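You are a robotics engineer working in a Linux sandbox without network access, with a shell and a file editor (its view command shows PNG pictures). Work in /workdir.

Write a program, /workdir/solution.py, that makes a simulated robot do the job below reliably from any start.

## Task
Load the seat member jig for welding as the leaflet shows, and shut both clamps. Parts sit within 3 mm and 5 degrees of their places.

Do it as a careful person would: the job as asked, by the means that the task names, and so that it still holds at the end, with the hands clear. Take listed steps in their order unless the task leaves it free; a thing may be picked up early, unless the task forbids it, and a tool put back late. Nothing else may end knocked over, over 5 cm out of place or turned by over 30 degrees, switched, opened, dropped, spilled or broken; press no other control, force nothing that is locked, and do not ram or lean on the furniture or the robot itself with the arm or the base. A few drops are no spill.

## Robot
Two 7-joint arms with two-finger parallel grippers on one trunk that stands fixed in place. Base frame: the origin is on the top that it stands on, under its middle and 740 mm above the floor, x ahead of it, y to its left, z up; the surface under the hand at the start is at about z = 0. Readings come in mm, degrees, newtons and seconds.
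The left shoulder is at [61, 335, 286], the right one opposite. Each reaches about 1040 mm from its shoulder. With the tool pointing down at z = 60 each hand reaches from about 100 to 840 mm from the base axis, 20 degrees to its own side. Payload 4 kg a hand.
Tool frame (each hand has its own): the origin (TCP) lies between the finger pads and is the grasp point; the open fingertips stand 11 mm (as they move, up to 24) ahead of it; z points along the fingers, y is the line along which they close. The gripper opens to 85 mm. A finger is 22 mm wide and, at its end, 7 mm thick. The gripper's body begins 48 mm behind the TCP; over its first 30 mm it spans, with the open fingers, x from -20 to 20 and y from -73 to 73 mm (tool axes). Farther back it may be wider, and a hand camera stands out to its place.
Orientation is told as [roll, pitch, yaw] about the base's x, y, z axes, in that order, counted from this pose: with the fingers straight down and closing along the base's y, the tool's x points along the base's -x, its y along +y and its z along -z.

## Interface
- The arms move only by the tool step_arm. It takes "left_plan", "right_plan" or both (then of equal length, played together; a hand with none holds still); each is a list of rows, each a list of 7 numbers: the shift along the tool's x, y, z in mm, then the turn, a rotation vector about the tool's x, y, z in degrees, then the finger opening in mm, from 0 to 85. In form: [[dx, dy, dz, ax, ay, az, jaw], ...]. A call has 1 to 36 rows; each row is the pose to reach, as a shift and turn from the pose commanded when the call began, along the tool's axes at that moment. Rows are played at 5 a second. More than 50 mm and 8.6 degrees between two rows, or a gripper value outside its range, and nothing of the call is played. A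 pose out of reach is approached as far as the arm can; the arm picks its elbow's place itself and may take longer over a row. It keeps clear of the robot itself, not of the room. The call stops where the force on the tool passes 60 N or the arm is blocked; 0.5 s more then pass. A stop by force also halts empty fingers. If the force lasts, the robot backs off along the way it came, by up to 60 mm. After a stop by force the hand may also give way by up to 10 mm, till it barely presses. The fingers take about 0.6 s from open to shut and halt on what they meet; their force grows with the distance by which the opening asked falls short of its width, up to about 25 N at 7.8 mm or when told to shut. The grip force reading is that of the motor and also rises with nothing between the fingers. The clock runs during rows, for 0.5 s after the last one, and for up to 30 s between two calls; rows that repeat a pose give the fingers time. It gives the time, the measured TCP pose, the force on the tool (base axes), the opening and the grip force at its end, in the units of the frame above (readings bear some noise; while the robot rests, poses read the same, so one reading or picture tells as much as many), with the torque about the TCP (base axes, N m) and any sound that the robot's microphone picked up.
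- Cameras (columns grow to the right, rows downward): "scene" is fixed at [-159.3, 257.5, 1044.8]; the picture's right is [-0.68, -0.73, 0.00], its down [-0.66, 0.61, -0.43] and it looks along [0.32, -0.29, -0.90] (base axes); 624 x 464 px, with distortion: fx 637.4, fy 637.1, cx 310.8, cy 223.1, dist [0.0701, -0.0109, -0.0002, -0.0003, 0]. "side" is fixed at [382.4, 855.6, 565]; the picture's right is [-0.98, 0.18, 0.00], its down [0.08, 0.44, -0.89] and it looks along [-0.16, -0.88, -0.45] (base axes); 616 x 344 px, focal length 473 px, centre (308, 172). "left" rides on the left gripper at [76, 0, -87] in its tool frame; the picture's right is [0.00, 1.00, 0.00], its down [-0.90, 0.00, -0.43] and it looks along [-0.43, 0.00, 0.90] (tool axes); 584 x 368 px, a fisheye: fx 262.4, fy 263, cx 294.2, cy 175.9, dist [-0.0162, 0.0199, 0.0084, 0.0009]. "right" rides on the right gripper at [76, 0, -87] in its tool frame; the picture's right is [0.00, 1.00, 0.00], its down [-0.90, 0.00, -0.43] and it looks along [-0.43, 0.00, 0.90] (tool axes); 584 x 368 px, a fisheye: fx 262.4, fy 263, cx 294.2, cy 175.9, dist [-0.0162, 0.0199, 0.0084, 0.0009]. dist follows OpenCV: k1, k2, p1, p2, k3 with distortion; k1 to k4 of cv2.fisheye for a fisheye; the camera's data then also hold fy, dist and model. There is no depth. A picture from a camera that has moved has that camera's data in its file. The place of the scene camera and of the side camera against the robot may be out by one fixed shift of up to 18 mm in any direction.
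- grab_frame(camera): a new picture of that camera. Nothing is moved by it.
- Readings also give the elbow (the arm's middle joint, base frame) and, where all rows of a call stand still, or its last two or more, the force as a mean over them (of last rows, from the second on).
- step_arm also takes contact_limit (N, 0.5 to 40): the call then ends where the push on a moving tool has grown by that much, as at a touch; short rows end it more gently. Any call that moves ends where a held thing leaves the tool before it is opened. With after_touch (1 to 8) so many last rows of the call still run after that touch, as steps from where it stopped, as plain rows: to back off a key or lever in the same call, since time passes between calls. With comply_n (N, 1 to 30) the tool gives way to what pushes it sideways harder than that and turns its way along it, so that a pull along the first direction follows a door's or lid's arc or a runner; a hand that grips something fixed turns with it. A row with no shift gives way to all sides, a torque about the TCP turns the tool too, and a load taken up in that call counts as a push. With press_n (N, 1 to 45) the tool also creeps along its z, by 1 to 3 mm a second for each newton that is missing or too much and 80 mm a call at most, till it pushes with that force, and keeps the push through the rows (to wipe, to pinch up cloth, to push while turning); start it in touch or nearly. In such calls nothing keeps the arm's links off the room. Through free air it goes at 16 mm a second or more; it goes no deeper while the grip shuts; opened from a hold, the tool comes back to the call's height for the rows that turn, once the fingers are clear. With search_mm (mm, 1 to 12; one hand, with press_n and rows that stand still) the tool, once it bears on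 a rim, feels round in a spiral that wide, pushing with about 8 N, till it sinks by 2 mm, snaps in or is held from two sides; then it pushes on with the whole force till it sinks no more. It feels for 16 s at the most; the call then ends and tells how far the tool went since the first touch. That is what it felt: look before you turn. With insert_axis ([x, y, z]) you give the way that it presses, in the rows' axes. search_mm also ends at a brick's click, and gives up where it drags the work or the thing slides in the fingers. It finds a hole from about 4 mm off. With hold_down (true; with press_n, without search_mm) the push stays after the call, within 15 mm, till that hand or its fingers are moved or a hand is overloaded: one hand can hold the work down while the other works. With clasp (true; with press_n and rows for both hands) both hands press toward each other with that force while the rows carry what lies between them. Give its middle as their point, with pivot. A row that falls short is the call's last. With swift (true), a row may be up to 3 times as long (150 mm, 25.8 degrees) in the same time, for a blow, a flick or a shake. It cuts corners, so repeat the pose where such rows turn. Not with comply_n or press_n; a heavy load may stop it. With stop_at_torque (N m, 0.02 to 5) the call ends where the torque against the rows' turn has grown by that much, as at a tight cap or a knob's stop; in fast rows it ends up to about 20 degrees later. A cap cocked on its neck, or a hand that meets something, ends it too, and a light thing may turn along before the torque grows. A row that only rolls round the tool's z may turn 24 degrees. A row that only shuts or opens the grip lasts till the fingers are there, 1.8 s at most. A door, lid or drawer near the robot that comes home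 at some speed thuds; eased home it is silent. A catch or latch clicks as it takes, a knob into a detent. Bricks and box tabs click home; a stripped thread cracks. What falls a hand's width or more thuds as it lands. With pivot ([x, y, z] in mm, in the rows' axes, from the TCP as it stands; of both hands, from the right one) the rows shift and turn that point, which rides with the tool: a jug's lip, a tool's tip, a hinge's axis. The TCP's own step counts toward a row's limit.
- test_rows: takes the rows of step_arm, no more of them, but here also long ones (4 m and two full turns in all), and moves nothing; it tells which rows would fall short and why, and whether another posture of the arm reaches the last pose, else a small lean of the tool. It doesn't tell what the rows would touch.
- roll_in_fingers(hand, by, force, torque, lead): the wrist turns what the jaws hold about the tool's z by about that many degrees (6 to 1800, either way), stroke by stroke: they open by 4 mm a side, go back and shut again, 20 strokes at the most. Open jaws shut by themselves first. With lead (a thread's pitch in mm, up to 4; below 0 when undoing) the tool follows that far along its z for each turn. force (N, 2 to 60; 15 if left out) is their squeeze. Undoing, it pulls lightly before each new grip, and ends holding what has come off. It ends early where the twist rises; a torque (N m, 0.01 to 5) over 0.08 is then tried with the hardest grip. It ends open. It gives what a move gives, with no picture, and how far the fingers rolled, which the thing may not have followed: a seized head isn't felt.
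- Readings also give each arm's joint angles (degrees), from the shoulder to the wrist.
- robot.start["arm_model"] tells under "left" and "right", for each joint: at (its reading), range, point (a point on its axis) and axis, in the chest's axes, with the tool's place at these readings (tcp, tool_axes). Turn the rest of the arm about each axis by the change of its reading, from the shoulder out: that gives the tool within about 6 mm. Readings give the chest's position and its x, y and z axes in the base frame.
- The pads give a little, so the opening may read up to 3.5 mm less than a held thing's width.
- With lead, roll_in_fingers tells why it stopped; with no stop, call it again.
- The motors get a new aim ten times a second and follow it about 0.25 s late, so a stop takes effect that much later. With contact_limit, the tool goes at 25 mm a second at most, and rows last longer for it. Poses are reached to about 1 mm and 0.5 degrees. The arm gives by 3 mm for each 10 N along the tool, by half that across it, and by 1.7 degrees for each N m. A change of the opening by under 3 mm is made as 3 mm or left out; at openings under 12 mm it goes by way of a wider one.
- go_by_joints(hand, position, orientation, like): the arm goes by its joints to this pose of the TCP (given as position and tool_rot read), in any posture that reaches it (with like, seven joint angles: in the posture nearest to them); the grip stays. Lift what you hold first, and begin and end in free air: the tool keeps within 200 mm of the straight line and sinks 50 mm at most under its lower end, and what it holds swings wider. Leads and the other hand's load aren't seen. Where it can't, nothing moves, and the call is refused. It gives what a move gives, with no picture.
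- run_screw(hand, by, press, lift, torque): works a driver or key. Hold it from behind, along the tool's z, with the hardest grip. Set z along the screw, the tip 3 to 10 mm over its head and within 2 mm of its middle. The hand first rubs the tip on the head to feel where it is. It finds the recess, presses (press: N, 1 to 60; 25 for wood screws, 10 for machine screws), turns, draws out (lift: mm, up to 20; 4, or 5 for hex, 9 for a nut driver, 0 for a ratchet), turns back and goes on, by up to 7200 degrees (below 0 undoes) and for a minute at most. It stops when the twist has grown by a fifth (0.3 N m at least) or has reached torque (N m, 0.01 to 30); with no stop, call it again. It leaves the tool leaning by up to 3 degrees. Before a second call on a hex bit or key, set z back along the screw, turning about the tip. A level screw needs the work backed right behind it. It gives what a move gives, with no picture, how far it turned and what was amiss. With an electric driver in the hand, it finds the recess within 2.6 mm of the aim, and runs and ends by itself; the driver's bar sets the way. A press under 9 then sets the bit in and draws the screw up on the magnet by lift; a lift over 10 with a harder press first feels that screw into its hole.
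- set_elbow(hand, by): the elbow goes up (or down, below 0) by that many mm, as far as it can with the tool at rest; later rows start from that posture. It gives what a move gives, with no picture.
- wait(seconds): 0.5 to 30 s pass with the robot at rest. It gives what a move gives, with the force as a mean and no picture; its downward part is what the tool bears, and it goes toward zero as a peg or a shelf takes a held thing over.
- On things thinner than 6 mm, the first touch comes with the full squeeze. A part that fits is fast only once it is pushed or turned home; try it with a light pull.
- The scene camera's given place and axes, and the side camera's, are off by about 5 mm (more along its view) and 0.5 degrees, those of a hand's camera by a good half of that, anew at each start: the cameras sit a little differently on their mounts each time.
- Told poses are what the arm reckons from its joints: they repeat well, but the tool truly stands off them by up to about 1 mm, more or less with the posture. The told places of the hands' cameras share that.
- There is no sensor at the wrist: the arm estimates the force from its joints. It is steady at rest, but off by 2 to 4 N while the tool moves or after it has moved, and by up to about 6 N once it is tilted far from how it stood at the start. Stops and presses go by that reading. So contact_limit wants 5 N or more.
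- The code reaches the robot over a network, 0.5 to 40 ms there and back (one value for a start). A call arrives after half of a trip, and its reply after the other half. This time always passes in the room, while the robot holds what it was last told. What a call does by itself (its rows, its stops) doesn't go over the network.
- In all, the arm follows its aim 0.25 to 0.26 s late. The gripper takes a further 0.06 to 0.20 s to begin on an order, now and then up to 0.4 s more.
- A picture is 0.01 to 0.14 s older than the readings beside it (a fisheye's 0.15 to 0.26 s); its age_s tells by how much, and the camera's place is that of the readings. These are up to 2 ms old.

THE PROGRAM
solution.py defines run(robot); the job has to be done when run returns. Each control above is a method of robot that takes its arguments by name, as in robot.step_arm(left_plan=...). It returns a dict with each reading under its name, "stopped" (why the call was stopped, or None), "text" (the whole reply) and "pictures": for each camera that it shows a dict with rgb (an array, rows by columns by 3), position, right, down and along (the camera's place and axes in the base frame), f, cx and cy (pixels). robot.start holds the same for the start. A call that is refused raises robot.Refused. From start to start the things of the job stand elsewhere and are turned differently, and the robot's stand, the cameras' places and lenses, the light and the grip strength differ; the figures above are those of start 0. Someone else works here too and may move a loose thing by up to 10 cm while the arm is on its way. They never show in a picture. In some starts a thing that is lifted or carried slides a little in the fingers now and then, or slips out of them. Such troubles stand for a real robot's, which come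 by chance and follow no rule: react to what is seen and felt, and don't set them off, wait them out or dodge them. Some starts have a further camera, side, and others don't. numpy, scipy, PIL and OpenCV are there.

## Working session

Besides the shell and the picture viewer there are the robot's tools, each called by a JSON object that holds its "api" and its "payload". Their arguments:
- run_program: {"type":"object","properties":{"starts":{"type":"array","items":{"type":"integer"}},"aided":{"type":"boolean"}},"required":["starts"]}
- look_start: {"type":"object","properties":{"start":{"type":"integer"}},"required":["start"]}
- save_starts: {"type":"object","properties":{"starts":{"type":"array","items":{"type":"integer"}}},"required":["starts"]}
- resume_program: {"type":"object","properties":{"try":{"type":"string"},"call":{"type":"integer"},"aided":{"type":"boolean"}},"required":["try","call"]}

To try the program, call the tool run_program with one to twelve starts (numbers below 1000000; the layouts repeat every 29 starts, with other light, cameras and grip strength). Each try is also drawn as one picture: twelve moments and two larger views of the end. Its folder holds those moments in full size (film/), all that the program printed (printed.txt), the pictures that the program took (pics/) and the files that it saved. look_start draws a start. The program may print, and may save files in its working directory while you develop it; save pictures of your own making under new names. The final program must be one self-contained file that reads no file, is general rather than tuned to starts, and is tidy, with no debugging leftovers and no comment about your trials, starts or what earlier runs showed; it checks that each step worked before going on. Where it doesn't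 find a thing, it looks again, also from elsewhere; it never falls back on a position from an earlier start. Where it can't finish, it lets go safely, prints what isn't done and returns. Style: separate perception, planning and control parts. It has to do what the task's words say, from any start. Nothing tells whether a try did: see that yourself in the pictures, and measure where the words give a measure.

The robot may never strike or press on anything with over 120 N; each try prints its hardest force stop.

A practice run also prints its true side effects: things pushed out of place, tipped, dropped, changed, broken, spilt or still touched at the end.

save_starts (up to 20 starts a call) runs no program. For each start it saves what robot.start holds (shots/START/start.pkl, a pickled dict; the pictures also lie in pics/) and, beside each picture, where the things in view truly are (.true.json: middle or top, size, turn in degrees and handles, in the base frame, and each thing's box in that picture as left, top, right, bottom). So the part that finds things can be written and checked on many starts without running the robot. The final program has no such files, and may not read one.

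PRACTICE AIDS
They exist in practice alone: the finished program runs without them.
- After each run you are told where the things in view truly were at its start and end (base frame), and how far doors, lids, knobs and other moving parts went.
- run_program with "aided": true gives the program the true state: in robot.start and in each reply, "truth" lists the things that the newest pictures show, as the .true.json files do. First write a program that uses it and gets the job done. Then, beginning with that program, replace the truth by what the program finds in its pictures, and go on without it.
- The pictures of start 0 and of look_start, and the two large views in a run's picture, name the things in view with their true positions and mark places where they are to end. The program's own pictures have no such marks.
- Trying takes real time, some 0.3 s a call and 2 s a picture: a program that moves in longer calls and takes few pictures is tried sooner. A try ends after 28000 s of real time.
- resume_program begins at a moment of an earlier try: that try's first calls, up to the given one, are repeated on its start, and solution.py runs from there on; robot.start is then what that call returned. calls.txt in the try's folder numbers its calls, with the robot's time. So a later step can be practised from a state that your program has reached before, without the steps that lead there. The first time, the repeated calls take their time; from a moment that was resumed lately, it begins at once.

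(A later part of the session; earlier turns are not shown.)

```bash
cd /workdir; cat dev/c1_routes.py dev/c2_grasps.py dev/c3_clamps.py
```

```text
# =============================================================================
# Planning: reach, clearance, routes, viewpoints and grasps
# =============================================================================
# A stance is a tool's position and orientation as six numbers. Its yaw isn't wrapped,
# so it also tells how far the wrist is wound. A path is an array of stances.

def tools_along(path):
    tools = np.tile(np.eye(4), (len(path), 1, 1))
    tools[:, :3, :3] = Rotation.from_euler("xyz", path[:, 3:], degrees=True).as_matrix()
    tools[:, :3, 3] = path[:, :3]
    return tools @ FINGERS_DOWN


def subdivide(path, mm, degrees):
    """The same path in steps of at most this length and angle."""
    pieces = [path[:1]]
    for a, b in zip(path, path[1:]):
        count = max(np.linalg.norm(b[:3] - a[:3]) / mm, np.linalg.norm(b[3:] - a[3:]) / degrees)
        pieces.append(np.linspace(a, b, int(np.ceil(count)) + 1)[1:])
    return np.vstack(pieces)


LINK_RADIUS = 52.0
HAND_BALLS = np.array([(0, -42, -50, 32), (0, 42, -50, 32), (82, 0, -100, 28), (50, 0, -160, 55), (0, 0, -250, 48)])


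class Reach:
    """An arm's proportions, and what it reaches with its elbow up."""

    def __init__(self, start, hand):
        model = start["arm_model"][hand]
        points = np.array(start["chest position"]) + np.array(model["point"]) @ np.array(start["chest axes"])
        self.shoulder = np.r_[points[0, :2], points[1, 2]]
        self.upper_arm = np.linalg.norm(points[3] - points[1])
        self.forearm = np.linalg.norm(points[5] - points[3])
        self.hand_length = np.linalg.norm(np.subtract(model["tcp"], model["point"][5]))
        self.roll_sense = np.sign(np.array(model["axis"][6]) @ np.array(model["tool_axes"][2]))
        self.outward = np.sign(self.shoulder[1])

    def stance(self, tool, wrist_angle=0.0):
        """The tool's stance with the wrist's last joint as near as can be to wrist_angle."""
        wrist = tool[:3, 3] - self.hand_length * tool[:3, 2]
        natural = heading(wrist - self.shoulder) + 180 - self.roll_sense * wrist_angle
        roll, pitch, yaw = tool_rpy(tool)
        return np.r_[tool[:3, 3], roll, pitch, natural + wrap(yaw - natural)]

    def posture(self, tools):
        """For each tool pose: the elbow, the wrist, how far it is wound, and the degrees to spare."""
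        along = tools[:, :3, 2]
        wrist = tools[:, :3, 3] - self.hand_length * along
        span = np.linalg.norm(wrist - self.shoulder, axis=1)
        toward = unit(wrist - self.shoulder)
        sideways = unit(np.cross(UP, toward))
        foot = (span ** 2 + self.upper_arm ** 2 - self.forearm ** 2) / (2 * span)
        rise = np.sqrt(np.maximum(self.upper_arm ** 2 - foot ** 2, 0))
        elbow = self.shoulder + foot[:, None] * toward + rise[:, None] * np.cross(toward, sideways)
        lower = unit(wrist - elbow)
        angle = lambda a, b: np.degrees(np.arccos(np.clip(np.sum(a * b, 1), -1, 1)))
        bend, flex = angle(unit(elbow - self.shoulder), lower), angle(lower, along)
        hinge = unit(np.cross(lower, along))
        hinge *= np.where(np.sum(hinge * sideways, 1) < 0, -1, 1)[:, None]
        ahead = -tools[:, :3, 0]
        wound = np.degrees(np.arctan2(np.sum(ahead * hinge, 1), -np.sum(ahead * np.cross(along, hinge), 1)))
        spare = np.min([143 - bend, bend - 15, 112 - flex, flex - 8, 163 - abs(wound),
                        self._own_clearance(tools, elbow) / 2], 0)
        return elbow, wrist, wound, np.where(span < self.upper_arm + self.forearm, spare, -90)

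    def _own_clearance(self, tools, elbow):
        """How clear the hand stays of its own upper arm and of the column under its shoulder."""
        balls = np.einsum("nij,kj->kni", tools[:, :3], np.insert(HAND_BALLS[:, :3], 3, 1, 1)) - self.shoulder
        gaps = []
        for link in (elbow - self.shoulder, -self.shoulder[2] * UP):
            share = np.clip(np.sum(balls * link, -1) / np.sum(link * link, -1), 0, 1)
            gaps.append(np.linalg.norm(balls - share[..., None] * link, axis=2) - HAND_BALLS[:, 3:])
        return np.min(gaps, (0, 1)) - LINK_RADIUS

    def spare(self, *tools):
        return self.posture(np.array(tools))[3].min()

    def can_follow(self, path):
        """Whether the whole path is in reach, apart from a beginning that leads into it."""
        _, _, wound, spare = self.posture(tools_along(subdivide(path, 20, 6)))
        first = np.argmax(spare > 0)
        return bool(first < 6 and np.all(spare[first:] > 0) and np.all(abs(np.diff(wound[first:])) < 250))

    def lookout(self, azimuth, radius=450):
        """A pose high above the table, at this angle from straight ahead."""
        return tool_pose(np.r_[self.shoulder[:2], 380] + radius * direction(azimuth), (0, 0, azimuth + 180))

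    def parked(self):
        """Where the hand waits, off to its own side, while the other one works."""
        return self.lookout(70 * self.outward, 330)


@lru_cache(maxsize=None)
def gripper_points(opening):
    """Points on the gripper, and the clearance that each should keep."""
    points, margins = [], []
    for solid, margin in gripper_solids(opening):
        spacing = 4.0 if margin <= 1 else 2.2 * margin
        lower, upper = np.split(solid.corners, 2)
        middle = Solid(np.vstack([lower + (upper - lower) * k for k in (0.33, 0.67)]))
        points.append(np.vstack([solid.edge_points(spacing), middle.edge_points(2 * spacing)]))
        margins.append(np.full(len(points[-1]), margin))
    points, unique = np.unique(np.vstack(points).round(1), axis=0, return_index=True)
    return points, np.concatenate(margins)[unique]


@dataclass(frozen=True, eq=False)
class Load:
    """A held part: its kind, the faces by which it is held, its pose in the tool's frame and its width there."""
    kind: Kind
    grip: Grip
    held: np.ndarray
    width: float

    @property
    def margin(self):
        """The room that it needs on its way, in case it tips in the fingers."""
        return 9 + 0.1 * self.kind.shape.radius


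class Space:
    """The room and the things known by their shapes, for telling how clear a hand stays."""

    def __init__(self, room, things):
        self.room, self.things = room, things

    def adding(self, shape, frame):
        return Space(self.room, self.things + [(shape, frame)])

    def distance(self, points, within=25.0):
        result = self.room.distance(points) - 3
        for shape, frame in self.things:
            result = np.minimum(result, shape.distance(transform(inverse(frame), points), within))
        return result

    def hand_clearance(self, tools, opening):
        points, margins = gripper_points(round(opening))
        placed = np.vstack([transform(tool, points) for tool in tools])
        margins = np.tile(margins, len(tools))
        over_table = (placed[:, 2] - margins).min()
        return float((self.distance(placed) - margins).min() if over_table > 0 else over_table - 2)

    def forearm_clearance(self, reach, tools):
        elbow, wrist, _, _ = reach.posture(np.array(tools))
        return float(self.distance(np.linspace(wrist, elbow, 12).reshape(-1, 3), 80.0).min() - LINK_RADIUS)

    def load_clearance(self, tools, load):
        points = transform(load.held, load.kind.shape.points[::3])
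        placed = np.vstack([transform(tool, points) for tool in tools])
        return float(min(self.distance(placed).min(), placed[:, 2].min()))

    def in_sight(self, eye, point):
        """Whether nothing stands between an eye and a point."""
        ray = np.linspace(point + 25 * unit(eye - point), eye, 50)
        return self.distance(ray).min() > 0


TRAVEL_MARGIN = 10.0


def waypoints(reach, start, goal):
    """The stances that a route may pass: its ends, above its ends, and round the arm's shoulder."""
    levels = (100, 150, 210, 330)
    stances = [np.r_[end[:2], z, end[3:]] for end in (start, goal) for z in levels if z > end[2] + 10]
    for radius, azimuth, z in itertools.product((320, 450, 580), range(-100, 101, 25), levels):
        place = np.r_[reach.shoulder[:2], z] + radius * direction(azimuth)
        stances += [np.r_[place, turn] for turn in (start[3:], goal[3:], (0, 0, azimuth + 180))]
    stances = np.array(stances)
    return np.vstack([start, goal, stances[reach.posture(tools_along(stances))[3] > 6]])


def routes(reach, space, start, goal, opening, load=None):
    """Clear ways from one stance to another, the shortest first; a load is carried low.

    Near its ends a way may be as tight as the ends themselves are.
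    """
    def clearance(path):
        tools = tools_along(path)
        carried = np.inf if load is None else space.load_clearance(tools, load) - load.margin
        return min(space.hand_clearance(tools, opening) - TRAVEL_MARGIN, space.forearm_clearance(reach, tools), carried)

    stances = waypoints(reach, start, goal)
    at_ends = [min(0.0, clearance(end[None]) - 0.5) for end in (start, goal)]
    steps = stances[:, None] - stances
    lengths = np.linalg.norm(steps[..., :3], axis=2) + 1.5 * np.linalg.norm(steps[..., 3:], axis=2)
    costs = 60 + lengths * (1 if load is None else 1 + (stances[:, None, 2] + stances[:, 2]) / 300)

    @lru_cache(maxsize=None)
    def is_clear(*legs):
        path = subdivide(stances[list(legs)], 12, 5)
        needed = np.min([np.where(np.linalg.norm(path[:, :3] - end[:3], axis=1) < 70, least, 0.0)
                         for end, least in zip(stances, at_ends)], 0)
        return reach.can_follow(stances[list(legs)]) and all(
            clearance(path[needed == least]) >= least for least in np.unique(needed))

    for _ in range(250):
        totals, before = csgraph.dijkstra(costs, indices=0, return_predecessors=True)
        if np.isinf(totals[1]):
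            return
        way = [1]
        while way[0]:
            way.insert(0, before[way[0]])
        blocked = [k for k in way[1:-1] if not is_clear(k)]
        costs[blocked, :] = costs[:, blocked] = np.inf
        if not blocked:
            legs = list(zip(way, way[1:]))
            barred = next((leg for leg in legs if not is_clear(*leg)), None)
            if barred is None:
                yield stances[way]
            costs[barred or max(legs, key=lambda leg: lengths[leg])] = np.inf


def viewpoints(reach, space, point, distance, now, facing=None, avoid=()):
    """Tool poses from which the hand's camera sees a point from about this far, the handiest first.

    facing asks for a yaw or its opposite; avoid lists eyes that have had their look.
    """
    options = []
    for yaw, tilt, stretch in itertools.product(range(0, 360, 15), (0, -15, 15, -30, 30), (1.0, 1.25, 1.6)):
        tool = tool_pose((0, 0, 0), (0, tilt, yaw))
        tool[:3, 3] = point - tool[:3, :3] @ (45 - 0.15 * stretch * distance, 0, stretch * distance - 87)
        eye = transform(tool, HAND_EYE)
        cost = abs(tilt) / 10 + 6 * (stretch - 1) + abs(reach.stance(tool)[5] - now[5]) / 120
        if facing is not None:
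            cost += abs(wrap(2 * (yaw - facing))) / 20
        cost += sum(8 * np.exp(-(np.linalg.norm(eye - other) / 110) ** 2) for other in avoid)
        options.append((cost, tool, eye))
    spare = reach.posture(np.array([tool for _, tool, _ in options]))[3]
    for cost, tool, eye in sorted(itertools.compress(options, spare > 4), key=lambda option: option[0]):
        if space.hand_clearance([tool], JAW_OPEN) > 8 and (space.in_sight(eye, point) or tool[2, 3] > Room.CEILING):
            yield tool


def calibration_ring(reach, jig, now):
    """Three tool poses over the jig that face different ways, the nearest end first."""
    rings = []
    for along, across in itertools.product(range(-240, 241, 30), (0, -60, -120)):
        point = transform(jig, (along, across, 200))
        yaws = heading(point - reach.shoulder) + np.array([70, 180, 290])
        tools = [tool_pose(point + 20 * direction(yaw), (0, 0, yaw)) for yaw in yaws]
        rings.append((np.hypot(along, across) + 30 * max(0, 8 - reach.spare(*tools)), tools))
    tools = min(rings, key=lambda ring: ring[0])[1]
    return min(tools, tools[::-1], key=lambda order: abs(reach.stance(order[0])[5] - now[5]))


TILT_LIMITS = (58.0, 67.0)
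HOVER = 55.0
TIGHTEST = -0.9
SQUARE, ASKEW = (0,), tuple(range(-36, 46, 9))


def holds(kind, frame, goal):
    """Ways to hold a part on its way from one pose to another, as (cost, load)."""
    ups = np.array([frame[2, :3], goal[2, :3]])
    steepest = np.clip(np.degrees(np.arccos(np.clip(ups[0] @ ups[1], -1, 1))) / 2 + 7, *TILT_LIMITS)
    for grip in kind.grips:
        axis, low, high = np.eye(3)[grip.axis], np.array(grip.low, float), np.array(grip.high, float)
        if abs(ups @ axis).max() > 0.35:
            continue
        centre, size = (low + high) / 2, (high - low) * (1 - axis)
        face = np.array(list(itertools.product(*(np.arange(0.5 - side / 2, side / 2) if side else [0.0]
                                                 for side in size))))
        tip, shifts = fingertip_reach(grip.width), np.arange(-18.0, 18.1, 1.5)
        for turn, lift in itertools.product(range(0, 360, 6), (2.0, 4.5, 8.0, 15.0)):
            z = Rotation.from_rotvec(turn * axis, degrees=True).apply(-UP)
            x = np.cross(axis, z)
            tilts = np.degrees(np.arccos(np.clip(-ups @ z, -1, 1)))
            if tilts.max() > steepest:
                continue
            depths = np.min([(abs(up) @ size / 2 - lift + up @ x * shifts - abs(up @ x) * PAD_HALF_WIDTH) / -(up @ z)
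                             for up in ups], 0)
            covered = (abs(face @ x - shifts[:, None]) < PAD_HALF_WIDTH) & (face @ z < depths[:, None])
            area = covered.sum(1) + 1e-3
            off_centre = np.linalg.norm(np.cross(covered @ face / area[:, None], ups[1]), axis=1)
            costs = 250 / area + off_centre / 2
            costs += grip.penalty + tilts.mean() / 9 + lift / 8
            for k, sense in itertools.product(np.unique(np.clip(costs.argmin() + [-4, 0, 4], 0, len(shifts) - 1)), (1, -1)):
                if area[k] >= 35:
                    tool = np.eye(4)
                    tool[:3] = np.column_stack([sense * x, sense * axis, z, centre + shifts[k] * x + (depths[k] - tip) * z])
                    yield costs[k] + 2 * (k != costs.argmin()), Load(kind, grip, inverse(tool), grip.width)


def between(first, second, count=6):
    """Tool poses on a straight line, all turned like the first."""
    return [shifted(first, share * (second - first)[:3, 3]) for share in np.linspace(0, 1, count)]


@dataclass
class Transfer:
    """How a part gets from where it lies to a goal, which it enters from entry mm above."""
    load: Load
    skew: float
    gap: float
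    hover: np.ndarray
    pick: np.ndarray
    goal: np.ndarray
    entry: float

    @property
    def lifted(self):
        return shifted(self.hover, 5 * UP)

    @property
    def place(self):
        return self.goal @ inverse(self.load.held)

    @property
    def above(self):
        return shifted(self.place, (self.entry + self.load.margin + 2) * UP)

    def resembles(self, other):
        return is_alike(self.pick, other.pick) and is_alike(self.place, other.place)


def is_alike(first, second):
    return sum(separation(first, second)) < 13


def release_opening(load):
    return max(load.width + 7, 13.0)


def withdrawn(tool, entry):
    """Where the hand goes once it has let go: straight up from the pins, and backward on the table."""
    return shifted(tool, (entry + 30) * UP if entry else -45 * tool[:3, 2])


def placing_clearance(space, load, goal, entry):
    """How clear the hand stays as it lowers a part to its goal, lets go and withdraws."""
    place = goal @ inverse(load.held)
    coming, going = (between(place, end, 4) for end in (shifted(place, (entry + load.margin) * UP), withdrawn(place, entry)))
    return min(space.hand_clearance(coming, load.width),
               space.adding(load.kind.shape, goal).hand_clearance(going, release_opening(load)))


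def strain(spare):
    """The cost of a posture that has so many degrees to spare."""
    return np.where(spare > 1, np.maximum(0, 14 - spare) / 3, np.inf)


def placings(reach, space, load, goals, entry):
    """The goals that a held part can be put at, as (cost, how far the wrist is wound there, goal)."""
    for goal in goals:
        place = goal @ inverse(load.held)
        _, _, wound, spare = reach.posture(np.array([place, shifted(place, (entry + load.margin + 2) * UP)]))
        if spare.min() > 1 and space.forearm_clearance(reach, [place]) > 0:
            clearance = placing_clearance(space, load, goal, entry)
            if clearance >= 0:
                yield strain(spare.min()) + max(0, 1.5 - clearance), wound[0], goal


def picking_ways(space, load, frame, pick, width):
    """Clear ways to come down on a part and lift it, as (cost, gap between the fingers, hover pose)."""
    with_part = space.adding(load.kind.shape, frame)
    gaps = [min(width + slack, JAW_OPEN) for slack in (22, 12)]
    if max(with_part.hand_clearance([pick], gap) for gap in gaps) < TIGHTEST:
        return
    for way in [UP] if -pick[2, 2] > 0.999 else [-pick[:3, 2], UP]:
        hover = shifted(pick, HOVER * way)
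        lifting = between(pick, shifted(hover, 5 * UP))
        if space.load_clearance(lifting[1:], load) > min(1, space.load_clearance([pick], load) - 0.5):
            shut = space.hand_clearance(lifting, width)
            for extra, gap in zip((0, 2), gaps):
                clearance = min(shut, with_part.hand_clearance(between(pick, hover), gap))
                if clearance >= TIGHTEST:
                    yield extra + max(0, 4 - clearance) + 6 * max(0, -clearance), gap, hover


def transfers(reach, space, part, goals, entry, wound_now, skews=SQUARE):
    """An arm's ways to take a part to one of the goals, as (cost, transfer), best first.

    skews lists by how much the fingers may stand askew to the part's faces.
    """
    middle, order, queue, places = pose(part.middle), itertools.count(), [], {}
    turned = np.array([middle @ pose(rpy=(0, 0, skew)) @ inverse(middle) @ part.frame for skew in skews])
    for cost, load in holds(part.kind, part.frame, goals[0]):
        picks = turned @ inverse(load.held)
        _, _, wounds, spares = reach.posture(picks)
        for skew, pick, wound, extra in zip(skews, picks, wounds, strain(spares)):
            extra += min(abs(skew), 15) / 5 + abs(wound - wound_now) / 300
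            heapq.heappush(queue, (cost + extra, next(order), (load, skew, pick, wound)))
    while queue and np.isfinite(queue[0][0]):
        cost, _, option = heapq.heappop(queue)
        if isinstance(option, Transfer):
            yield cost, option
            continue
        load, skew, pick, wound = option
        ways = picking_ways(space, load, part.frame, pick, load.width * abs(direction(skew)).sum())
        way = min((way for way in ways if reach.spare(way[2]) > 1), key=lambda way: way[0], default=None)
        if way is None or space.forearm_clearance(reach, [pick]) < 0:
            continue
        eye = transform(pick, HAND_EYE)
        cost += 1.5 * (not space.in_sight(eye, part.middle)) + 4 * max(0, 0.6 - unit(eye - part.middle)[2])
        if load not in places:
            places[load] = list(placings(reach, space, load, goals, entry))
        for extra, place_wound, goal in places[load]:
            total = cost + way[0] + extra + abs(place_wound - wound) / 150
            heapq.heappush(queue, (total, next(order), Transfer(load, skew, *way[1:], pick, goal, entry)))


def free_spots(space, reaches, jig, kind, near):
    """Places before the jig with room to set a part down and take it anew, the handiest first."""
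    spots = transform(jig, level_grid((-360, -260), (34, 9), 20.0, 4.0).reshape(-1, 3))
    room = np.min([space.distance(spots + z * UP, 200.0) for z in (0, 60)], 0) - kind.shape.radius
    tools = lambda reach: np.array([tool_pose(spot + 25 * UP, (0, 0, heading(reach.shoulder - spot))) for spot in spots])
    spare = np.max([reach.posture(tools(reach))[3] for reach in reaches], 0)
    costs = np.linalg.norm(spots - near, axis=1) / 50 + np.maximum(60 - room, 0) / 6 + np.maximum(20 - spare, 0) / 3
    chosen = []
    for k in np.argsort(costs):
        roomy = room[k] > -0.4 * kind.shape.radius and spots[k, 0] > 60
        if roomy and all(np.linalg.norm(spots[k] - other) > 70 for other in chosen):
            chosen.append(spots[k])
    return chosen


def parking_goals(kind, lie, spot):
    return [kind.resting(lie, *spot[:2], yaw) for yaw in range(0, 360, 30)]


def better_lies(kind, frame):
    """The ways of resting that bring a part nearer to upright, or keep it so; the best first."""
    lean = lambda lie: -pose(rpy=lie)[2, 2]
    lies = sorted(kind.lies + kind.tumbles, key=lean)
    return [lie for lie in lies if lie == UPRIGHT or lean(lie) < -frame[2, 2] - 0.3]


HANDLE_GRIP, HANDLE_GAP = 72.0, 42.0


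@dataclass
class Stroke:
    """How a hand swings a clamp's handle: it grips along the pivot's axis, and leans less or more on the way."""
    mount: np.ndarray
    start: float
    leans: tuple
    turn: int

    def tool(self, angle):
        lean = np.interp(angle, (0, self.start), self.leans[::-1])
        tool = self.mount @ pose(rpy=(0, lean, 0)) @ pose(rpy=(0, 0, self.turn)) @ FINGERS_DOWN
        tool[:3, 3] = transform(self.mount @ pose(rpy=(0, angle, 0)), HANDLE_GRIP * UP) - 11 * tool[:3, 2]
        return tool

    def backed_off(self, angle):
        tool = self.tool(angle)
        return shifted(tool, -HOVER * tool[:3, 2])

    def path(self, reach, first, last):
        angles = np.linspace(first, last, int(abs(first - last) / 4) + 2)
        path = np.array([reach.stance(self.tool(angle)) for angle in angles])
        path[:, 5] = np.unwrap(path[:, 5], period=360)
        return path


def strokes(reach, space, mount, start):
    """An arm's ways to swing a handle from this angle till it is shut, as (cost, stroke), best first."""
    options, angles = [], np.linspace(start, 0, 7)
    for first, last, turn in itertools.product(range(-40, 41, 10), range(-40, 41, 10), (0, 180)):
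        stroke = Stroke(mount, start, (first, last), turn)
        tools = [stroke.backed_off(start)] + [stroke.tool(angle) for angle in angles] + [stroke.backed_off(0)]
        _, _, wound, spare = reach.posture(np.array(tools))
        if spare.min() > 1 and abs(np.diff(wound)).max() < 90:
            cost = (abs(first - 30) + abs(last) + max(0, last - first)) / 10 + max(0, 14 - spare.min()) / 3
            options.append((cost + abs(wound).max() / 150, stroke, tools))
    for cost, stroke, tools in sorted(options, key=lambda option: option[0]):
        levers = [mount @ pose(rpy=(0, angle, 0)) for angle in (start, *angles, 0)]
        if space.forearm_clearance(reach, tools) > 0 and all(
                space.adding(LEVER, lever).hand_clearance([tool], HANDLE_GAP) > 0 for tool, lever in zip(tools, levers)):
            yield cost, stroke
```

```bash
cd /workdir; cat dev/d_control.py; cat dev/z_debug.py; cat dev/cases.py; cat dev/sub.py
```

```text
# =============================================================================
# Control: moving the arms and working the grippers
# =============================================================================

FELL_SHORT = "the arm fell short"


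class Setback(Exception):
    """A step didn't work out; the job may try it again."""


class Body:
    """The robot: its latest readings, its cameras and its two arms."""

    def __init__(self, robot):
        self.robot, self.readings = robot, robot.start
        self.mounts = {}
        self.arms = {hand: Arm(self, hand) for hand in HANDS}

    def call(self, control, **arguments):
        """Use a control that moves or waits; returns why it was stopped, if it was."""
        try:
            self.readings = getattr(self.robot, control)(**arguments)
        except self.robot.Refused as refusal:
            raise Setback(f"{control} was refused: {refusal}") from refusal
        return self.readings["stopped"]

    def heard(self, sound):
        return any(sound in said for said in self.readings["text"].split("heard:")[1:])

    def view(self, camera, picture=None):
        if picture is None:
            picture = self.robot.grab_frame(camera=camera)["pictures"][camera]
        if camera in HANDS:
            return View(camera, picture, self.mounts, self.arms[camera].tool, self.arms[camera].width)
        return View(camera, picture, self.mounts)


class Arm:
    """One arm with its gripper. aim is the pose that it was last told to take, and load what it holds."""

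    MAX_ROWS = 36

    def __init__(self, body, hand):
        self.body, self.hand = body, hand
        self.reach = Reach(body.readings, hand)
        self.aim = self.tool
        self.opening = float(np.clip(self.width, 0, JAW_OPEN))
        self.load = None

    def _read(self, name):
        return np.array(self.body.readings[f"{self.hand}_{name}"], float)

    @property
    def tool(self):
        return tool_pose(self._read("position"), self._read("tool_rot"))

    @property
    def stance(self):
        return self.reach.stance(self.aim, self._read("joint angles")[6])

    @property
    def wound(self):
        return float(self.reach.posture(self.aim[None])[2][0])

    @property
    def width(self):
        return float(self._read("gripper_width"))

    @property
    def force(self):
        return self._read("ft_force")

    @property
    def is_holding(self):
        return self.load is not None and self.spans(self.load.grip.width, self.load.width)

    def spans(self, least, most):
        """Whether the shut fingers stand as they should on a thing of such a width."""
        return max(least - 4, 1.0) < self.width < most + 3

    def _rows(self, tools):
        """Rows that lead through these poses, with turns that run on past half a circle."""
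        rows, last = [], np.zeros(3)
        for tool in tools:
            row = twist_of(inverse(self.aim) @ tool)
            other_way = row[3:] - 360 * unit(row[3:])
            last = min((row[3:], other_way), key=lambda turn: np.linalg.norm(turn - last))
            rows.append([round(float(value), 3) for value in (*row[:3], *last, self.opening)])
        return {f"{self.hand}_plan": rows}

    def _play(self, tools, **options):
        stopped = self.body.call("step_arm", **self._rows(tools), **options)
        distance, angle = separation(tools[-1], self.tool)
        if stopped or distance > 5 or angle > 2.5:
            self.aim = self.tool
            return stopped or FELL_SHORT
        lag = twist_of(inverse(tools[-1]) @ self.tool)
        self.aim = tools[-1] @ twist(lag * (0.0 if options else 0.25))
        return None

    def would_reach(self, path):
        """Ask the robot whether it can follow this path."""
        path = next(fine for fine in (subdivide(path, 40 * k, 12 * k)[1:] for k in (1, 1.5, 2, 3, 4, 8))
                    if len(fine) <= self.MAX_ROWS or len(path) > self.MAX_ROWS)
        if not len(path):
            return True
        path = path[np.unique(np.linspace(0, len(path) - 1, self.MAX_ROWS).round().astype(int))]
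        try:
            return "every row is in reach" in self.body.robot.test_rows(**self._rows(tools_along(path)))["text"]
        except self.body.robot.Refused:
            return False

    def follow(self, path, pace=40.0, **options):
        """Go along a path at up to pace mm a row, easing in and out; returns why it stopped, if it did."""
        fine = subdivide(path, pace / 8, min(7.0, 1.5 + pace / 6) / 8)
        marks = [0]
        while marks[-1] < len(fine) - 1:
            left = len(fine) - 1 - marks[-1]
            marks.append(marks[-1] + min(8, 2 + marks[-1], 2 + left // 3, left))
        tools = list(tools_along(fine[marks[1:] or marks]))
        while tools:
            count = next((k for k, tool in enumerate(tools) if separation(self.aim, tool)[1] > 160), len(tools))
            count = min(count, self.MAX_ROWS)
            stopped = self._play(tools[:count], **options)
            if stopped:
                return stopped
            tools = tools[count:]
        return None

    def line_to(self, tool, pace=40.0, **options):
        start = self.stance
        goal = np.r_[tool[:3, 3], start[3:] + wrap(tool_rpy(tool) - start[3:])]
        return self.follow(np.array([start, goal]), pace, **options)

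    def travel(self, route):
        for leg in zip(route, route[1:]):
            stopped = self.follow(np.array(leg), 40.0 if self.load is None else 25.0)
            if stopped:
                raise Setback(f"the {self.hand} hand was stopped on its way: {stopped}")

    def rub(self, about):
        """Press lightly on what the load has met, and shift and turn it a little in this frame."""
        pressing = shifted(self.aim, -1.5 * UP)
        steps = ((0, 0), (1.8, 0), (-1.8, 0), (-1.4, 1.1), (1.4, 1.1), (1.4, -1.1), (-1.4, -1.1), (0, 0))
        self._play([about @ pose((0, across, 0), (0, 0, turn)) @ inverse(about) @ pressing
                    for first, second in zip(steps, steps[1:]) for across, turn in np.linspace(first, second, 3)])

    def set_jaws(self, opening):
        self.opening = float(np.clip(opening, 0, JAW_OPEN))
        self._play([self.aim] * 2)

    def settle(self):
        self.body.call("wait", seconds=0.5)

    def raise_elbow(self):
        """Bring the elbow back up where it has drifted to one side."""
        highest = self.reach.posture(self.tool[None])[0][0]
        elbow = self._read("elbow")
        if np.linalg.norm(highest - elbow) > 70:
            self.body.call("set_elbow", hand=self.hand, by=float(highest[2] - elbow[2] + 5))
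            self.aim = self.tool


# ---------------- development logging (not part of the final program)
import pickle, sys, time, traceback
np.set_printoptions(precision=1, suppress=True, linewidth=200)
_TXT=[];_print=print
def print(*a,file=None):
    _TXT.append(' '.join(map(str,a)).replace('load/<genexpr>/move/','').replace('<genexpr>/','').replace('; the commanded pose is now the measured one','').replace("['contact_limit']",'CL'))
    if not _TXT[-1].startswith(' '): _print(_TXT[-1][:130])
_LOG=[];_run=run;_J={}
def _stack():
    f=sys._getframe(2);n=[]
    while f:
        if f.f_code.co_name not in('call','_play','follow','wrapped','run','<module>','<listcomp>','view','_view','look','<lambda>') and 'self' in f.f_locals and type(f.f_locals['self']).__name__ in('Job','Arm'): n.append(f.f_code.co_name)
        f=f.f_back
    return '/'.join(n[::-1])
_oview=Body.view
def _view(self,camera,picture=None):
    tr=None
    if picture is None:
        r=self.robot.grab_frame(camera=camera);picture=r['pictures'][camera];tr=r.get('truth');tr=tr['things'] if isinstance(tr,dict) else tr
    v=_oview(self,camera,picture);v.n=len(_LOG)
    pic=dict(picture);pic['rgb']=cv2.imencode('.png',picture['rgb'])[1]
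    sc=_J['job'].scene if 'job' in _J else None
    room=None
    if sc and not np.array_equal(sc.room.heights,_J.get('room')) and sc.loose: _J['room']=sc.room.heights.copy();room=_J['room'].astype(np.int16)
    _LOG.append(dict(cam=camera,room=room,load=self.arms[camera].load and self.arms[camera].load.held if camera in HANDS else None,tag=_stack(),pic=pic,tool=v.tool,width=self.arms[camera].width if camera in HANDS else None,truth=tr,mounts={k:m.copy() for k,m in self.mounts.items()},jig=sc and sc.jig,t=self.readings['t'],seated=sc and {s.name:f for s,f in sc.seated.items()},clamps=sc and dict(sc.clamps),loose=sc and [(p.kind.name,p.frame) for p in sc.loose]))
    return v
Body.view=_view
_ocall=Body.call
def _call(self,control,**a):
    s=_ocall(self,control,**a);r=self.readings
    h='left' if 'left_plan' in a else 'right' if 'right_plan' in a else a.get('hand')
    st=_stack();extra=[l for l in str(r.get('text','')).split('\n') if 'sound' in l.lower() or 'click' in l or 'thud' in l]
    if s or extra or (h and ('rub' in st or len(a)>1) and control=='step_arm' and not st.endswith('take/line_to')):
        print(f"  t={r['t']:.0f} {st} {h} {[k for k in a if not k.endswith('plan')]}",*([np.array(r[h+'_position']),np.array(r[h+'_tool_rot']),'F',np.array(r[h+'_ft_force']),'w',r[h+'_gripper_width']] if h else []),(s or '')[:110],*[e[:150] for e in extra])
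    return s
Body.call=_call
_ofif=fit_in_fingers;_SUP=[0]
def fit_in_fingers(*a):
    r=_ofif(*a);_SUP[0]=round(r[1],2);return r
_ofit=fit_held
def fit_held(view,kind,held,*a,**k):
    r=_ofit(view,kind,held,*a,**k);_LOG[view.n].update(kind=kind.name,held0=held.copy(),held1=r.copy())
    print(f'  #{view.n} held {kind.name} change',twist_of(r@inverse(held)),'support',_SUP[0],_err(view,kind,view.tool@r));return r
_ocon=confirm_part
def confirm_part(view,part,known):
    r=_ocon(view,part,known);f=fit_shape([view],part.kind.shape,part.frame,(8,5,3,2),hiders=known)
    print(f'  #{view.n} confirm {part.kind.name}',twist_of(inverse(part.frame)@f),round(edge_support([view],part.kind.shape,f,known),2));_LOG[view.n].update(kind=part.kind.name,seen=f)
    return r
_ogr=fit_gripped
def fit_gripped(view,kind,frame,known,*a):
    r=_ogr(view,kind,frame,known,*a);_LOG[view.n].update(kind=kind.name,seen=frame if r is None else r,expected=frame)
    print(f'  #{view.n} gripped {kind.name}',*(['NONE',_err(view,kind,frame)] if r is None else [twist_of(inverse(frame)@r),_err(view,kind,r)]),'support',_SUP[0]);return r
_ose=fit_seated
def fit_seated(views,kind,goal,known):
    r=_ose(views,kind,goal,known);_LOG[views[-1].n].update(seen=goal,kind=kind.name)
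    print(f'  #{views[-1].n} seated {kind.name}',np.round(r[0],2),twist_of(inverse(goal)@r[1]),_err(views[-1],kind,goal));return r
_olv=lever_angle
def lever_angle(views,mount,known):
    r=_olv(views,mount,known);print(f'  #{views[-1].n} lever',np.round(r,2),[(t['name'][:3],t['now']) for t in _LOG[-1]['truth'] or [] if 'now' in t]);return r
def _err(view,kind,frame):
    m=transform(frame,kind.shape.middle);T=[t for t in _LOG[view.n]['truth'] or [] if kind.name in t['name']]
    if not T: return ''
    t=min(T,key=lambda t:np.linalg.norm(m-t['centre']));return f"true-est {np.array(t['centre'])-m} tilt {t.get('tilt')}"
_ofl=Scene.find_lacking
def _fl(self,views,*a,**k):
    _ofl(self,views,*a,**k);print(f'  #{views[-1].n if views else None} loose:',[(p.kind.name[:5],round(np.degrees(np.arccos(np.clip(p.frame[2,2],-1,1)))),transform(inverse(self.jig),p.middle).round().tolist(),round(float(p.score),2)) for p in self.loose])
    for kind in (CHANNEL,NUT,ANGLE,BRIDGE):
        if self.lacking(kind)>0: print('   LACKING',kind.name,{(tuple(transform(inverse(self.jig),t['centre']).round().tolist()),t.get('tilt')) for v in views for t in _LOG[v.n]['truth'] or [] if kind.name in t['name']})
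Scene.find_lacking=_fl
_owr=Arm.would_reach
def _wr(self,path):
    r=_owr(self,path)
    if not r: print('  unreachable',_stack(),self.hand,path[-1].round())
    return r
Arm.would_reach=_wr
_opl=Arm._play
def _pl(self,tools,**o):
    r=_opl(self,tools,**o)
    if r==FELL_SHORT: print('  SHORT',_stack(),self.hand,tools[-1][:3,3],tool_rpy(tools[-1]),np.round(separation(tools[-1],self.tool),1),self._read('joint angles'),[l for l in self.body.readings['text'].split('\n') if not l.startswith(('left_','right_','t:','chest'))])
    return r
Arm._play=_pl
_oinit=Job.__init__
def _init(self,robot): _oinit(self,robot);_J['job']=self
Job.__init__=_init
def run(robot):
    t=time.process_time()
    try: _run(robot)
    except Exception: print(' '+traceback.format_exc());print(traceback.format_exc().strip().split('\n')[-1])
    finally: pickle.dump(_LOG,open('log.pkl','wb'));print('cpu',round(time.process_time()-t));open('debug.txt','w').write('\n'.join(_TXT)+'\n')
import sys;sys.path.insert(0,'/workdir/dev')
from lg import *
def cases(pattern='runs/015_*'):
    for r in sorted(glob.glob('/workdir/'+pattern)):
        L=pickle.load(open(r+'/log.pkl','rb'))
        for n,l in enumerate(L):
            if 'case' in l:
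                c=l['case']
                for k in c['views']:
                    if L[k]['pic']['rgb'].ndim<3: L[k]['pic']['rgb']=cv2.imdecode(L[k]['pic']['rgb'],1)
                sc=Scene();sc.jig=l['jig'];sc.loose=[Sighting(KINDS[k],f,1) for k,f in l['loose']];sc.seated={st:l['seated'][st.name] for st in SEATS if st.name in l['seated']}
                yield f"{r.split('start')[-1]}:{n}",KINDS[c['kind']],c,[mkview(L[k],l['mounts']) for k in c['views']],sc
if __name__=='__main__':
    ims=[]
    for name,kind,c,V,sc in cases():
        p=transform(inverse(sc.jig),c['true']['centre'])
        if abs(p[1])>100 and c['true']['tilt'] in (0,90,180): continue
        ims+=[draw(v,[],2,(np.array(c['true']['centre']),100,90),f"{name} {c['true']['tilt']}") for v in V[2:5]]
    cv2.imwrite('pics/a.png',tile(ims,9))
def sub(f,a,b,n=1):
    s=open('/workdir/dev/'+f).read(); assert s.count(a)>=1,(f,a)
    if n: assert s.count(a)==n,(f,a,s.count(a))
    open('/workdir/dev/'+f,'w').write(s.replace(a,b))
```

```bash
cd /workdir; cat dev/e_job.py
```

```text
# =============================================================================
# The job
# =============================================================================

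# Places in the jig's frame that are looked at, to see the table all round it.
SURVEY = ((-270, 20), (-270, -180), (0, -200), (220, -180), (220, 10))
SAFE_HEIGHT = 340.0
TOUCH = 12.0
LEVER_SHUT = 4.0


class Job:
    def __init__(self, robot):
        self.body = Body(robot)
        self.start_pictures = robot.start["pictures"]
        self.scene = Scene()
        self.arm = self.body.arms[HANDS[0]]
        self.parked, self.calibrated = set(), set()
        self.failed_picks = []
        self.trouble_spot = None

    # ----- getting about

    def go(self, tool):
        """Take a clear route to a pose; tells whether there was one."""
        arm = self.arm
        opening = arm.opening if arm.load is None else arm.load.width
        ways = routes(arm.reach, self.scene.space(), arm.stance, arm.reach.stance(tool), opening, arm.load)
        for route in itertools.islice(ways, 3):
            if arm.would_reach(route):
                arm.travel(route)
                return True
        return False

    def use(self, hand):
        """Get the other arm out of the way, and work with this one from now on."""
        for other in set(HANDS) - self.parked - {hand}:
            self.arm = self.body.arms[other]
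            if self.go(self.arm.reach.parked()):
                self.parked.add(other)
        self.parked.discard(hand)
        self.arm = self.body.arms[hand]
        return self.arm

    def nearest_hand(self, point):
        return min(HANDS, key=lambda hand: np.linalg.norm((self.body.arms[hand].reach.shoulder - point)[:2]))

    # ----- looking

    def look(self):
        self.arm.settle()
        return self.body.view(self.arm.hand)

    def look_at(self, point, distance, facing=None, avoid=()):
        """Bring the hand's camera to where it sees a point; None if it can't get there."""
        tools = viewpoints(self.arm.reach, self.scene.space(), point, distance, self.arm.stance, facing, avoid)
        for tool in itertools.islice(tools, 12):
            if self.go(tool):
                self.arm.raise_elbow()
                return self.look()
        return None

    def look_round(self, point, distance, count, views=(), facing=None):
        """These views, and so many more of a point from other sides."""
        views = list(views)
        wanted = len(views) + count
        for hand in sorted(HANDS, key=lambda hand: hand != self.arm.hand):
            while len(views) < wanted:
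                self.use(hand)
                self.calibrate()
                view = self.look_at(point, distance, facing, [view.eye for view in views])
                if view is None:
                    break
                views.append(view)
        return views

    def calibrate(self):
        """Show the jig to the hand's camera from three sides, to learn how the camera sits."""
        arm = self.arm
        if arm.hand in self.calibrated:
            return []
        self.calibrated.add(arm.hand)
        tools = calibration_ring(arm.reach, self.scene.jig, arm.stance)
        views = [self.look() for tool in tools if self.go(tool)]
        self.scene.refine_jig(views, (8, 5, 4, 3, 2, 2))
        return views

    def find_jig(self):
        """Spot the jig in the first pictures, or else from other places, and measure it from above."""
        views = [self.body.view(camera, self.start_pictures[camera]) for camera in ("scene", *HANDS)]
        for arm in self.body.arms.values():
            if arm.aim[2, 3] < SAFE_HEIGHT:
                arm.line_to(shifted(arm.aim, (SAFE_HEIGHT - arm.aim[2, 3]) * UP))
        for hand, azimuth in itertools.product(HANDS, (0, -35, 35, 0)):
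            rough = spot_jig(views)
            if rough is not None:
                self.use(self.nearest_hand(rough[:3, 3]))
                view = self.look_at(rough[:3, 3], 410, heading(rough[:3, 1]), [view.eye for view in views[3:]])
                if view is not None:
                    views.append(view)
                    if self.scene.find_jig(view):
                        return [view for view in views if view.camera in HANDS]
            if self.go(self.use(hand).reach.lookout(azimuth)):
                views += [self.look(), self.body.view("scene")]
        raise Setback("the jig wasn't found")

    def survey(self, views=(), any_lie=False):
        """Look at the table all round the jig, for the parts and the free room."""
        views = list(views)
        points = [transform(self.scene.jig, (*place, 0)) for place in SURVEY]
        for hand in HANDS:
            mine = [point for point in points if self.nearest_hand(point) == hand]
            if mine:
                self.use(hand)
                found = list(filter(None, (self.look_at(point, 410, heading(self.scene.jig[:3, 1])) for point in mine)))
                if hand not in self.calibrated:
                    self.scene.refine_jig(found, (8, 6, 4, 3, 2, 2))
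                for view in found:
                    self.scene.room.carve(view)
                views += found + self.calibrate()
        for view in views:
            self.scene.room.carve(view)
        self.scene.find_lacking(views, transform(self.scene.jig, (-40, -80, 0)), 500, any_lie)

    def search(self, kind):
        """Look for a part that is lacking: round the last trouble, then everywhere."""
        scene = self.scene
        if self.trouble_spot is not None:
            views, spot = [], self.trouble_spot * (1, 1, 0)
            for distance in (300, 230):
                views = self.look_round(spot, distance, 2, views)
                for seat in scene.open_seats(kind):
                    scene.note_seat(seat, views)
                scene.find_lacking(views, spot, 220, any_lie=True)
                if scene.lacking(kind) <= 0:
                    return
        self.survey(any_lie=True)

    # ----- moving parts

    def approach(self, part, goals, entry, skews):
        """Bring a hand over a part, ready to take it to one of the goals; returns its transfer, or None."""
        space, plans = self.scene.space(part), []
        for arm in self.body.arms.values():
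            options = transfers(arm.reach, space, part, goals, entry, arm.wound, skews)
            first = next(options, None)
            if first:
                extra = 2 * (arm.hand in self.parked) + 4 * (arm.hand not in self.calibrated)
                plans.append((first[0] + extra, arm.hand, itertools.chain([first], options)))
        for _, hand, options in sorted(plans):
            arm = self.use(hand)
            self.calibrate()
            tried = []
            fresh = (transfer for _, transfer in options if not any(map(transfer.resembles, tried))
                     and not any(is_alike(transfer.pick, pick) for pick in self.failed_picks))
            for transfer in itertools.islice(fresh, 10):
                tried.append(transfer)
                hover, above = arm.reach.stance(transfer.hover), arm.reach.stance(transfer.above)
                pick, lifted = (np.r_[tool[:3, 3], hover[3:]] for tool in (transfer.pick, transfer.lifted))
                coming = next(routes(arm.reach, self.scene.space(), arm.stance, hover, transfer.gap), None)
                carrying = next(routes(arm.reach, space, lifted, above, transfer.load.width, transfer.load), None)
                if coming is None or carrying is None:
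                    continue
                if arm.would_reach(np.vstack([coming, pick, carrying, np.r_[transfer.place[:3, 3], above[3:]]])):
                    arm.opening = transfer.gap
                    self.failed_picks.append(transfer.pick)
                    arm.travel(coming)
                    return transfer
        return None

    def take(self, part, transfer):
        """From above a part: check that it is still there, grip it and lift it."""
        arm, load, known = self.arm, transfer.load, self.scene.known(part)
        frame = confirm_part(self.look(), part, known)
        self.scene.loose.remove(part)
        self.trouble_spot = part.middle
        if frame is None:
            raise Setback(f"the {part.kind.name} is no longer where it was")
        change = frame @ inverse(part.frame)
        arm.line_to(change @ transfer.hover, 10)
        gripped = not arm.line_to(change @ transfer.pick, 5, contact_limit=10)
        if gripped:
            arm.set_jaws(0)
            is_square = arm.spans(load.width, load.width)
            frame = fit_gripped(self.look(), part.kind, change @ transfer.pick @ load.held, known, is_square)
            gripped = frame is not None and arm.spans(load.width, load.width + 20 * (transfer.skew != 0))
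        if not gripped:
            arm.set_jaws(transfer.gap)
            arm.line_to(change @ transfer.hover, 10)
            raise Setback(f"the fingers didn't get hold of the {part.kind.name}")
        arm.load = replace(load, held=inverse(arm.tool) @ frame, width=load.width if is_square else arm.width)
        if arm.line_to(shifted(arm.aim, 5 * UP), 4) or arm.line_to(change @ transfer.lifted, 12):
            raise Setback(f"lifting the {part.kind.name} was stopped")
        self.failed_picks.pop()

    def check_load(self):
        """See how the part sits in the fingers now; returns its pose."""
        arm, load = self.arm, self.arm.load
        held = fit_held(self.look(), load.kind, load.held, self.scene.known())
        if not arm.is_holding:
            raise Setback(f"the {load.kind.name} has left the fingers")
        arm.load = replace(load, held=held)
        return arm.tool @ held

    def lower(self, goal, entry):
        """Lower the held part on to its goal, easing it past a rim that it meets; tells whether it is there."""
        arm = self.arm
        over_goal = lambda height: shifted(goal, height * UP) @ inverse(arm.load.held)
        height = lambda: (arm.tool @ arm.load.held - goal)[2, 3]
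        if not arm.line_to(over_goal(entry + 5), 5, contact_limit=TOUCH):
            arm.line_to(over_goal(-1.5), 3, contact_limit=TOUCH)
        if not entry:
            return height() < 7
        if height() > 3 and not is_placed(self.check_load(), goal):
            arm.rub(goal)
            arm.line_to(shifted(arm.aim, -(height() + 1.5) * UP), 3, contact_limit=TOUCH)
        return is_placed(self.check_load(), goal)

    def deliver(self, goal, entry):
        """Carry the held part to a goal, which it enters from entry mm above, and let go."""
        arm, kind = self.arm, self.arm.load.kind
        height = entry + arm.load.margin + 2
        if not self.go(shifted(goal, height * UP) @ inverse(arm.load.held)):
            raise Setback(f"there is no way for the {kind.name}")
        for _ in range(3):
            self.check_load()
            if placing_clearance(self.scene.space(), arm.load, goal, entry) < -3:
                raise Setback(f"the {kind.name} has shifted too far in the fingers")
            if self.lower(goal, entry):
                arm.set_jaws(release_opening(arm.load))
                arm.load, self.trouble_spot = None, goal[:3, 3]
                arm.line_to(withdrawn(arm.aim, entry), 10)
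                return
            arm.line_to(shifted(arm.aim, (height - (arm.tool @ arm.load.held - goal)[2, 3]) * UP), 8)
        raise Setback(f"the {kind.name} doesn't go down to its place")

    def set_down(self):
        """Put the held part on a free patch of the table."""
        arm, load, space = self.arm, self.arm.load, self.scene.space()
        frame = arm.tool @ load.held
        for spot in free_spots(space, [arm.reach], self.scene.jig, load.kind, frame[:3, 3])[:4]:
            for lie in load.kind.lies:
                goals = [shifted(goal, 3 * UP) for goal in parking_goals(load.kind, lie, spot)]
                options = sorted(placings(arm.reach, space, load, goals, 0),
                                 key=lambda option: option[0] + abs(option[1] - arm.wound) / 100)
                for _, _, goal in options[:2]:
                    if self.go(shifted(goal, (load.margin + 2) * UP) @ inverse(load.held)):
                        return self.deliver(shifted(goal, -3 * UP), 0)
        raise Setback(f"there is no room to put the {load.kind.name} down")

    def move(self, part, goals, entry, skews=SQUARE):
        """Take a part to one of the goals; tells whether a hand could."""
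        transfer = self.approach(part, goals, entry, skews)
        if transfer is not None:
            self.take(part, transfer)
            self.deliver(transfer.goal, entry)
        return transfer is not None

    def rearrange(self, part):
        """Move a part to where it lies better for its way to the jig; tells whether that could be done."""
        reaches = [arm.reach for arm in self.body.arms.values()]
        spots = free_spots(self.scene.space(part), reaches, self.scene.jig, part.kind, part.middle)[:3]
        return any(self.move(part, parking_goals(part.kind, lie, spot), 0, ASKEW)
                   for lie in better_lies(part.kind, part.frame) for spot in spots)

    def recover(self):
        """After a setback: put down what is still held, and get the hand clear."""
        arm = self.arm
        if arm.is_holding:
            self.set_down()
        elif arm.load is not None:
            self.trouble_spot = transform(arm.tool @ arm.load.held, arm.load.kind.shape.middle)
            arm.load = None
            risen = shifted(arm.aim, 40 * UP)
            if self.scene.space().hand_clearance(between(arm.aim, risen), arm.opening) > 0:
                arm.line_to(risen, 15)

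    # ----- the leaflet's steps

    def load(self, seat):
        """Bring a part to its seat, and see that it sits there."""
        scene = self.scene
        for _ in range(8):
            try:
                self.recover()
                if scene.lacking(seat.kind) > 0:
                    self.search(seat.kind)
                if seat in scene.seated:
                    return
                parts = [part for part in scene.loose if part.kind is seat.kind]
                if any(self.move(part, seat.kind.twins(scene.jig @ seat.place), seat.entry) for part in parts):
                    if scene.note_seat(seat, [self.look()]):
                        return
                elif not any(map(self.rearrange, parts)):
                    break
            except Setback as setback:
                print(setback)
        raise Setback(f"{seat.name} couldn't be loaded")

    def square_up(self, seat):
        """Turn a part on its pin till it stands square, by shutting the fingers on it and turning them."""
        frame, goal = self.scene.seated.pop(seat), self.scene.jig @ seat.place
        part = Sighting(seat.kind, frame, 1.0)
        self.scene.loose.append(part)
        transfer = self.approach(part, [goal], seat.entry, SQUARE)
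        self.scene.loose.remove(part)
        self.scene.seated[seat] = frame
        if transfer is not None:
            arm = self.arm
            if not arm.line_to(transfer.pick, 5, contact_limit=10):
                arm.set_jaws(0)
                arm.line_to(transfer.place, 3)
                arm.set_jaws(release_opening(transfer.load))
            arm.line_to(withdrawn(arm.aim, seat.entry), 10)
            self.scene.note_seat(seat, [self.look()])

    def inspect(self):
        """Look at the loaded parts once more, and square up a nut that has turned since."""
        scene = self.scene
        nuts = transform(scene.jig, ((PIN_X[1] + PIN_X[2]) / 2, 0, CHANNEL_FLOOR))
        views = self.look_round(nuts, 170, 2, facing=heading(scene.jig[:3, 1]))
        for seat in SEATS:
            scene.note_seat(seat, views)
            for _ in range(2):
                if seat.kind is NUT and separation(scene.seated[seat], scene.jig @ seat.place)[1] > 3:
                    self.square_up(seat)

    def swing(self, clamp):
        """Grip a clamp's handle and swing it till it clicks shut."""
        start, plans = self.scene.clamps[clamp], []
        for arm in self.body.arms.values():
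            options = strokes(arm.reach, self.scene.space(clamp), self.scene.mount(clamp), start)
            first = next(options, None)
            if first:
                plans.append((first[0] + 2 * (arm.hand in self.parked), arm.hand, itertools.chain([first], options)))
        for _, hand, options in sorted(plans):
            arm = self.use(hand)
            self.calibrate()
            arm.opening = HANDLE_GAP
            for _, stroke in itertools.islice(options, 6):
                if self.go(stroke.backed_off(start)) and arm.would_reach(stroke.path(arm.reach, start, 0)):
                    return self.pull(clamp, stroke)
        raise Setback(f"no hand reaches the {clamp} clamp")

    def pull(self, clamp, stroke):
        arm, angle = self.arm, stroke.start
        if not arm.line_to(stroke.tool(angle), 5, contact_limit=10):
            arm.set_jaws(0)
            for goal in (goal for goal in (35, 25, 18, 12, 6, 0, -5) if goal < stroke.start):
                stopped = arm.follow(stroke.path(arm.reach, angle, goal), 5, contact_limit=40)
                angle = goal
                if stopped not in (None, FELL_SHORT) or self.body.heard("click"):
                    break
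            arm.set_jaws(HANDLE_GAP)
        self.scene.clamps[clamp] = max(angle, LEVER_SHUT)
        arm.line_to(shifted(arm.aim, -HOVER * arm.aim[:3, 2]), 10)

    def check_clamp(self, clamp):
        """Look at a clamp's lever; tells whether it is shut."""
        mount = self.scene.mount(clamp)
        views = self.look_round(mount[:3, 3] + 20 * UP, 220, 1, facing=heading(mount[:3, 1]))
        if views:
            self.scene.clamps[clamp] = lever_angle(views, mount, self.scene.known(clamp))
        return bool(views) and self.scene.clamps[clamp] < LEVER_SHUT

    def shut(self, clamp):
        for _ in range(4):
            try:
                self.swing(clamp)
                if self.check_clamp(clamp):
                    return
            except Setback as setback:
                print(setback)
        raise Setback(f"the {clamp} clamp couldn't be shut")

    def do(self):
        self.survey(self.find_jig())
        for seat in SEATS:
            self.load(seat)
        self.inspect()
        for clamp in CLAMP_SIDES:
            self.shut(clamp)

    def let_go(self):
        """Leave nothing in the hand: a part that finds no better place is lowered where it is."""
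        arm = self.arm
        try:
            self.recover()
        except Setback as setback:
            print(setback)
            if arm.is_holding:
                arm.line_to(shifted(arm.aim, -arm.aim[2, 3] * UP), 5, contact_limit=8)
                arm.set_jaws(release_opening(arm.load))
                arm.line_to(shifted(arm.aim, 80 * UP), 10)

    def undone(self):
        return ([f"loading {seat.name}" for seat in SEATS if seat not in self.scene.seated]
                + [f"shutting the {clamp} clamp" for clamp, angle in self.scene.clamps.items() if angle >= LEVER_SHUT])


def run(robot):
    job = Job(robot)
    try:
        job.do()
    except Setback as setback:
        print(setback)
        job.let_go()
    print("Not done: " + ", ".join(job.undone()) if job.undone() else "The jig is loaded and both clamps are shut.")
```

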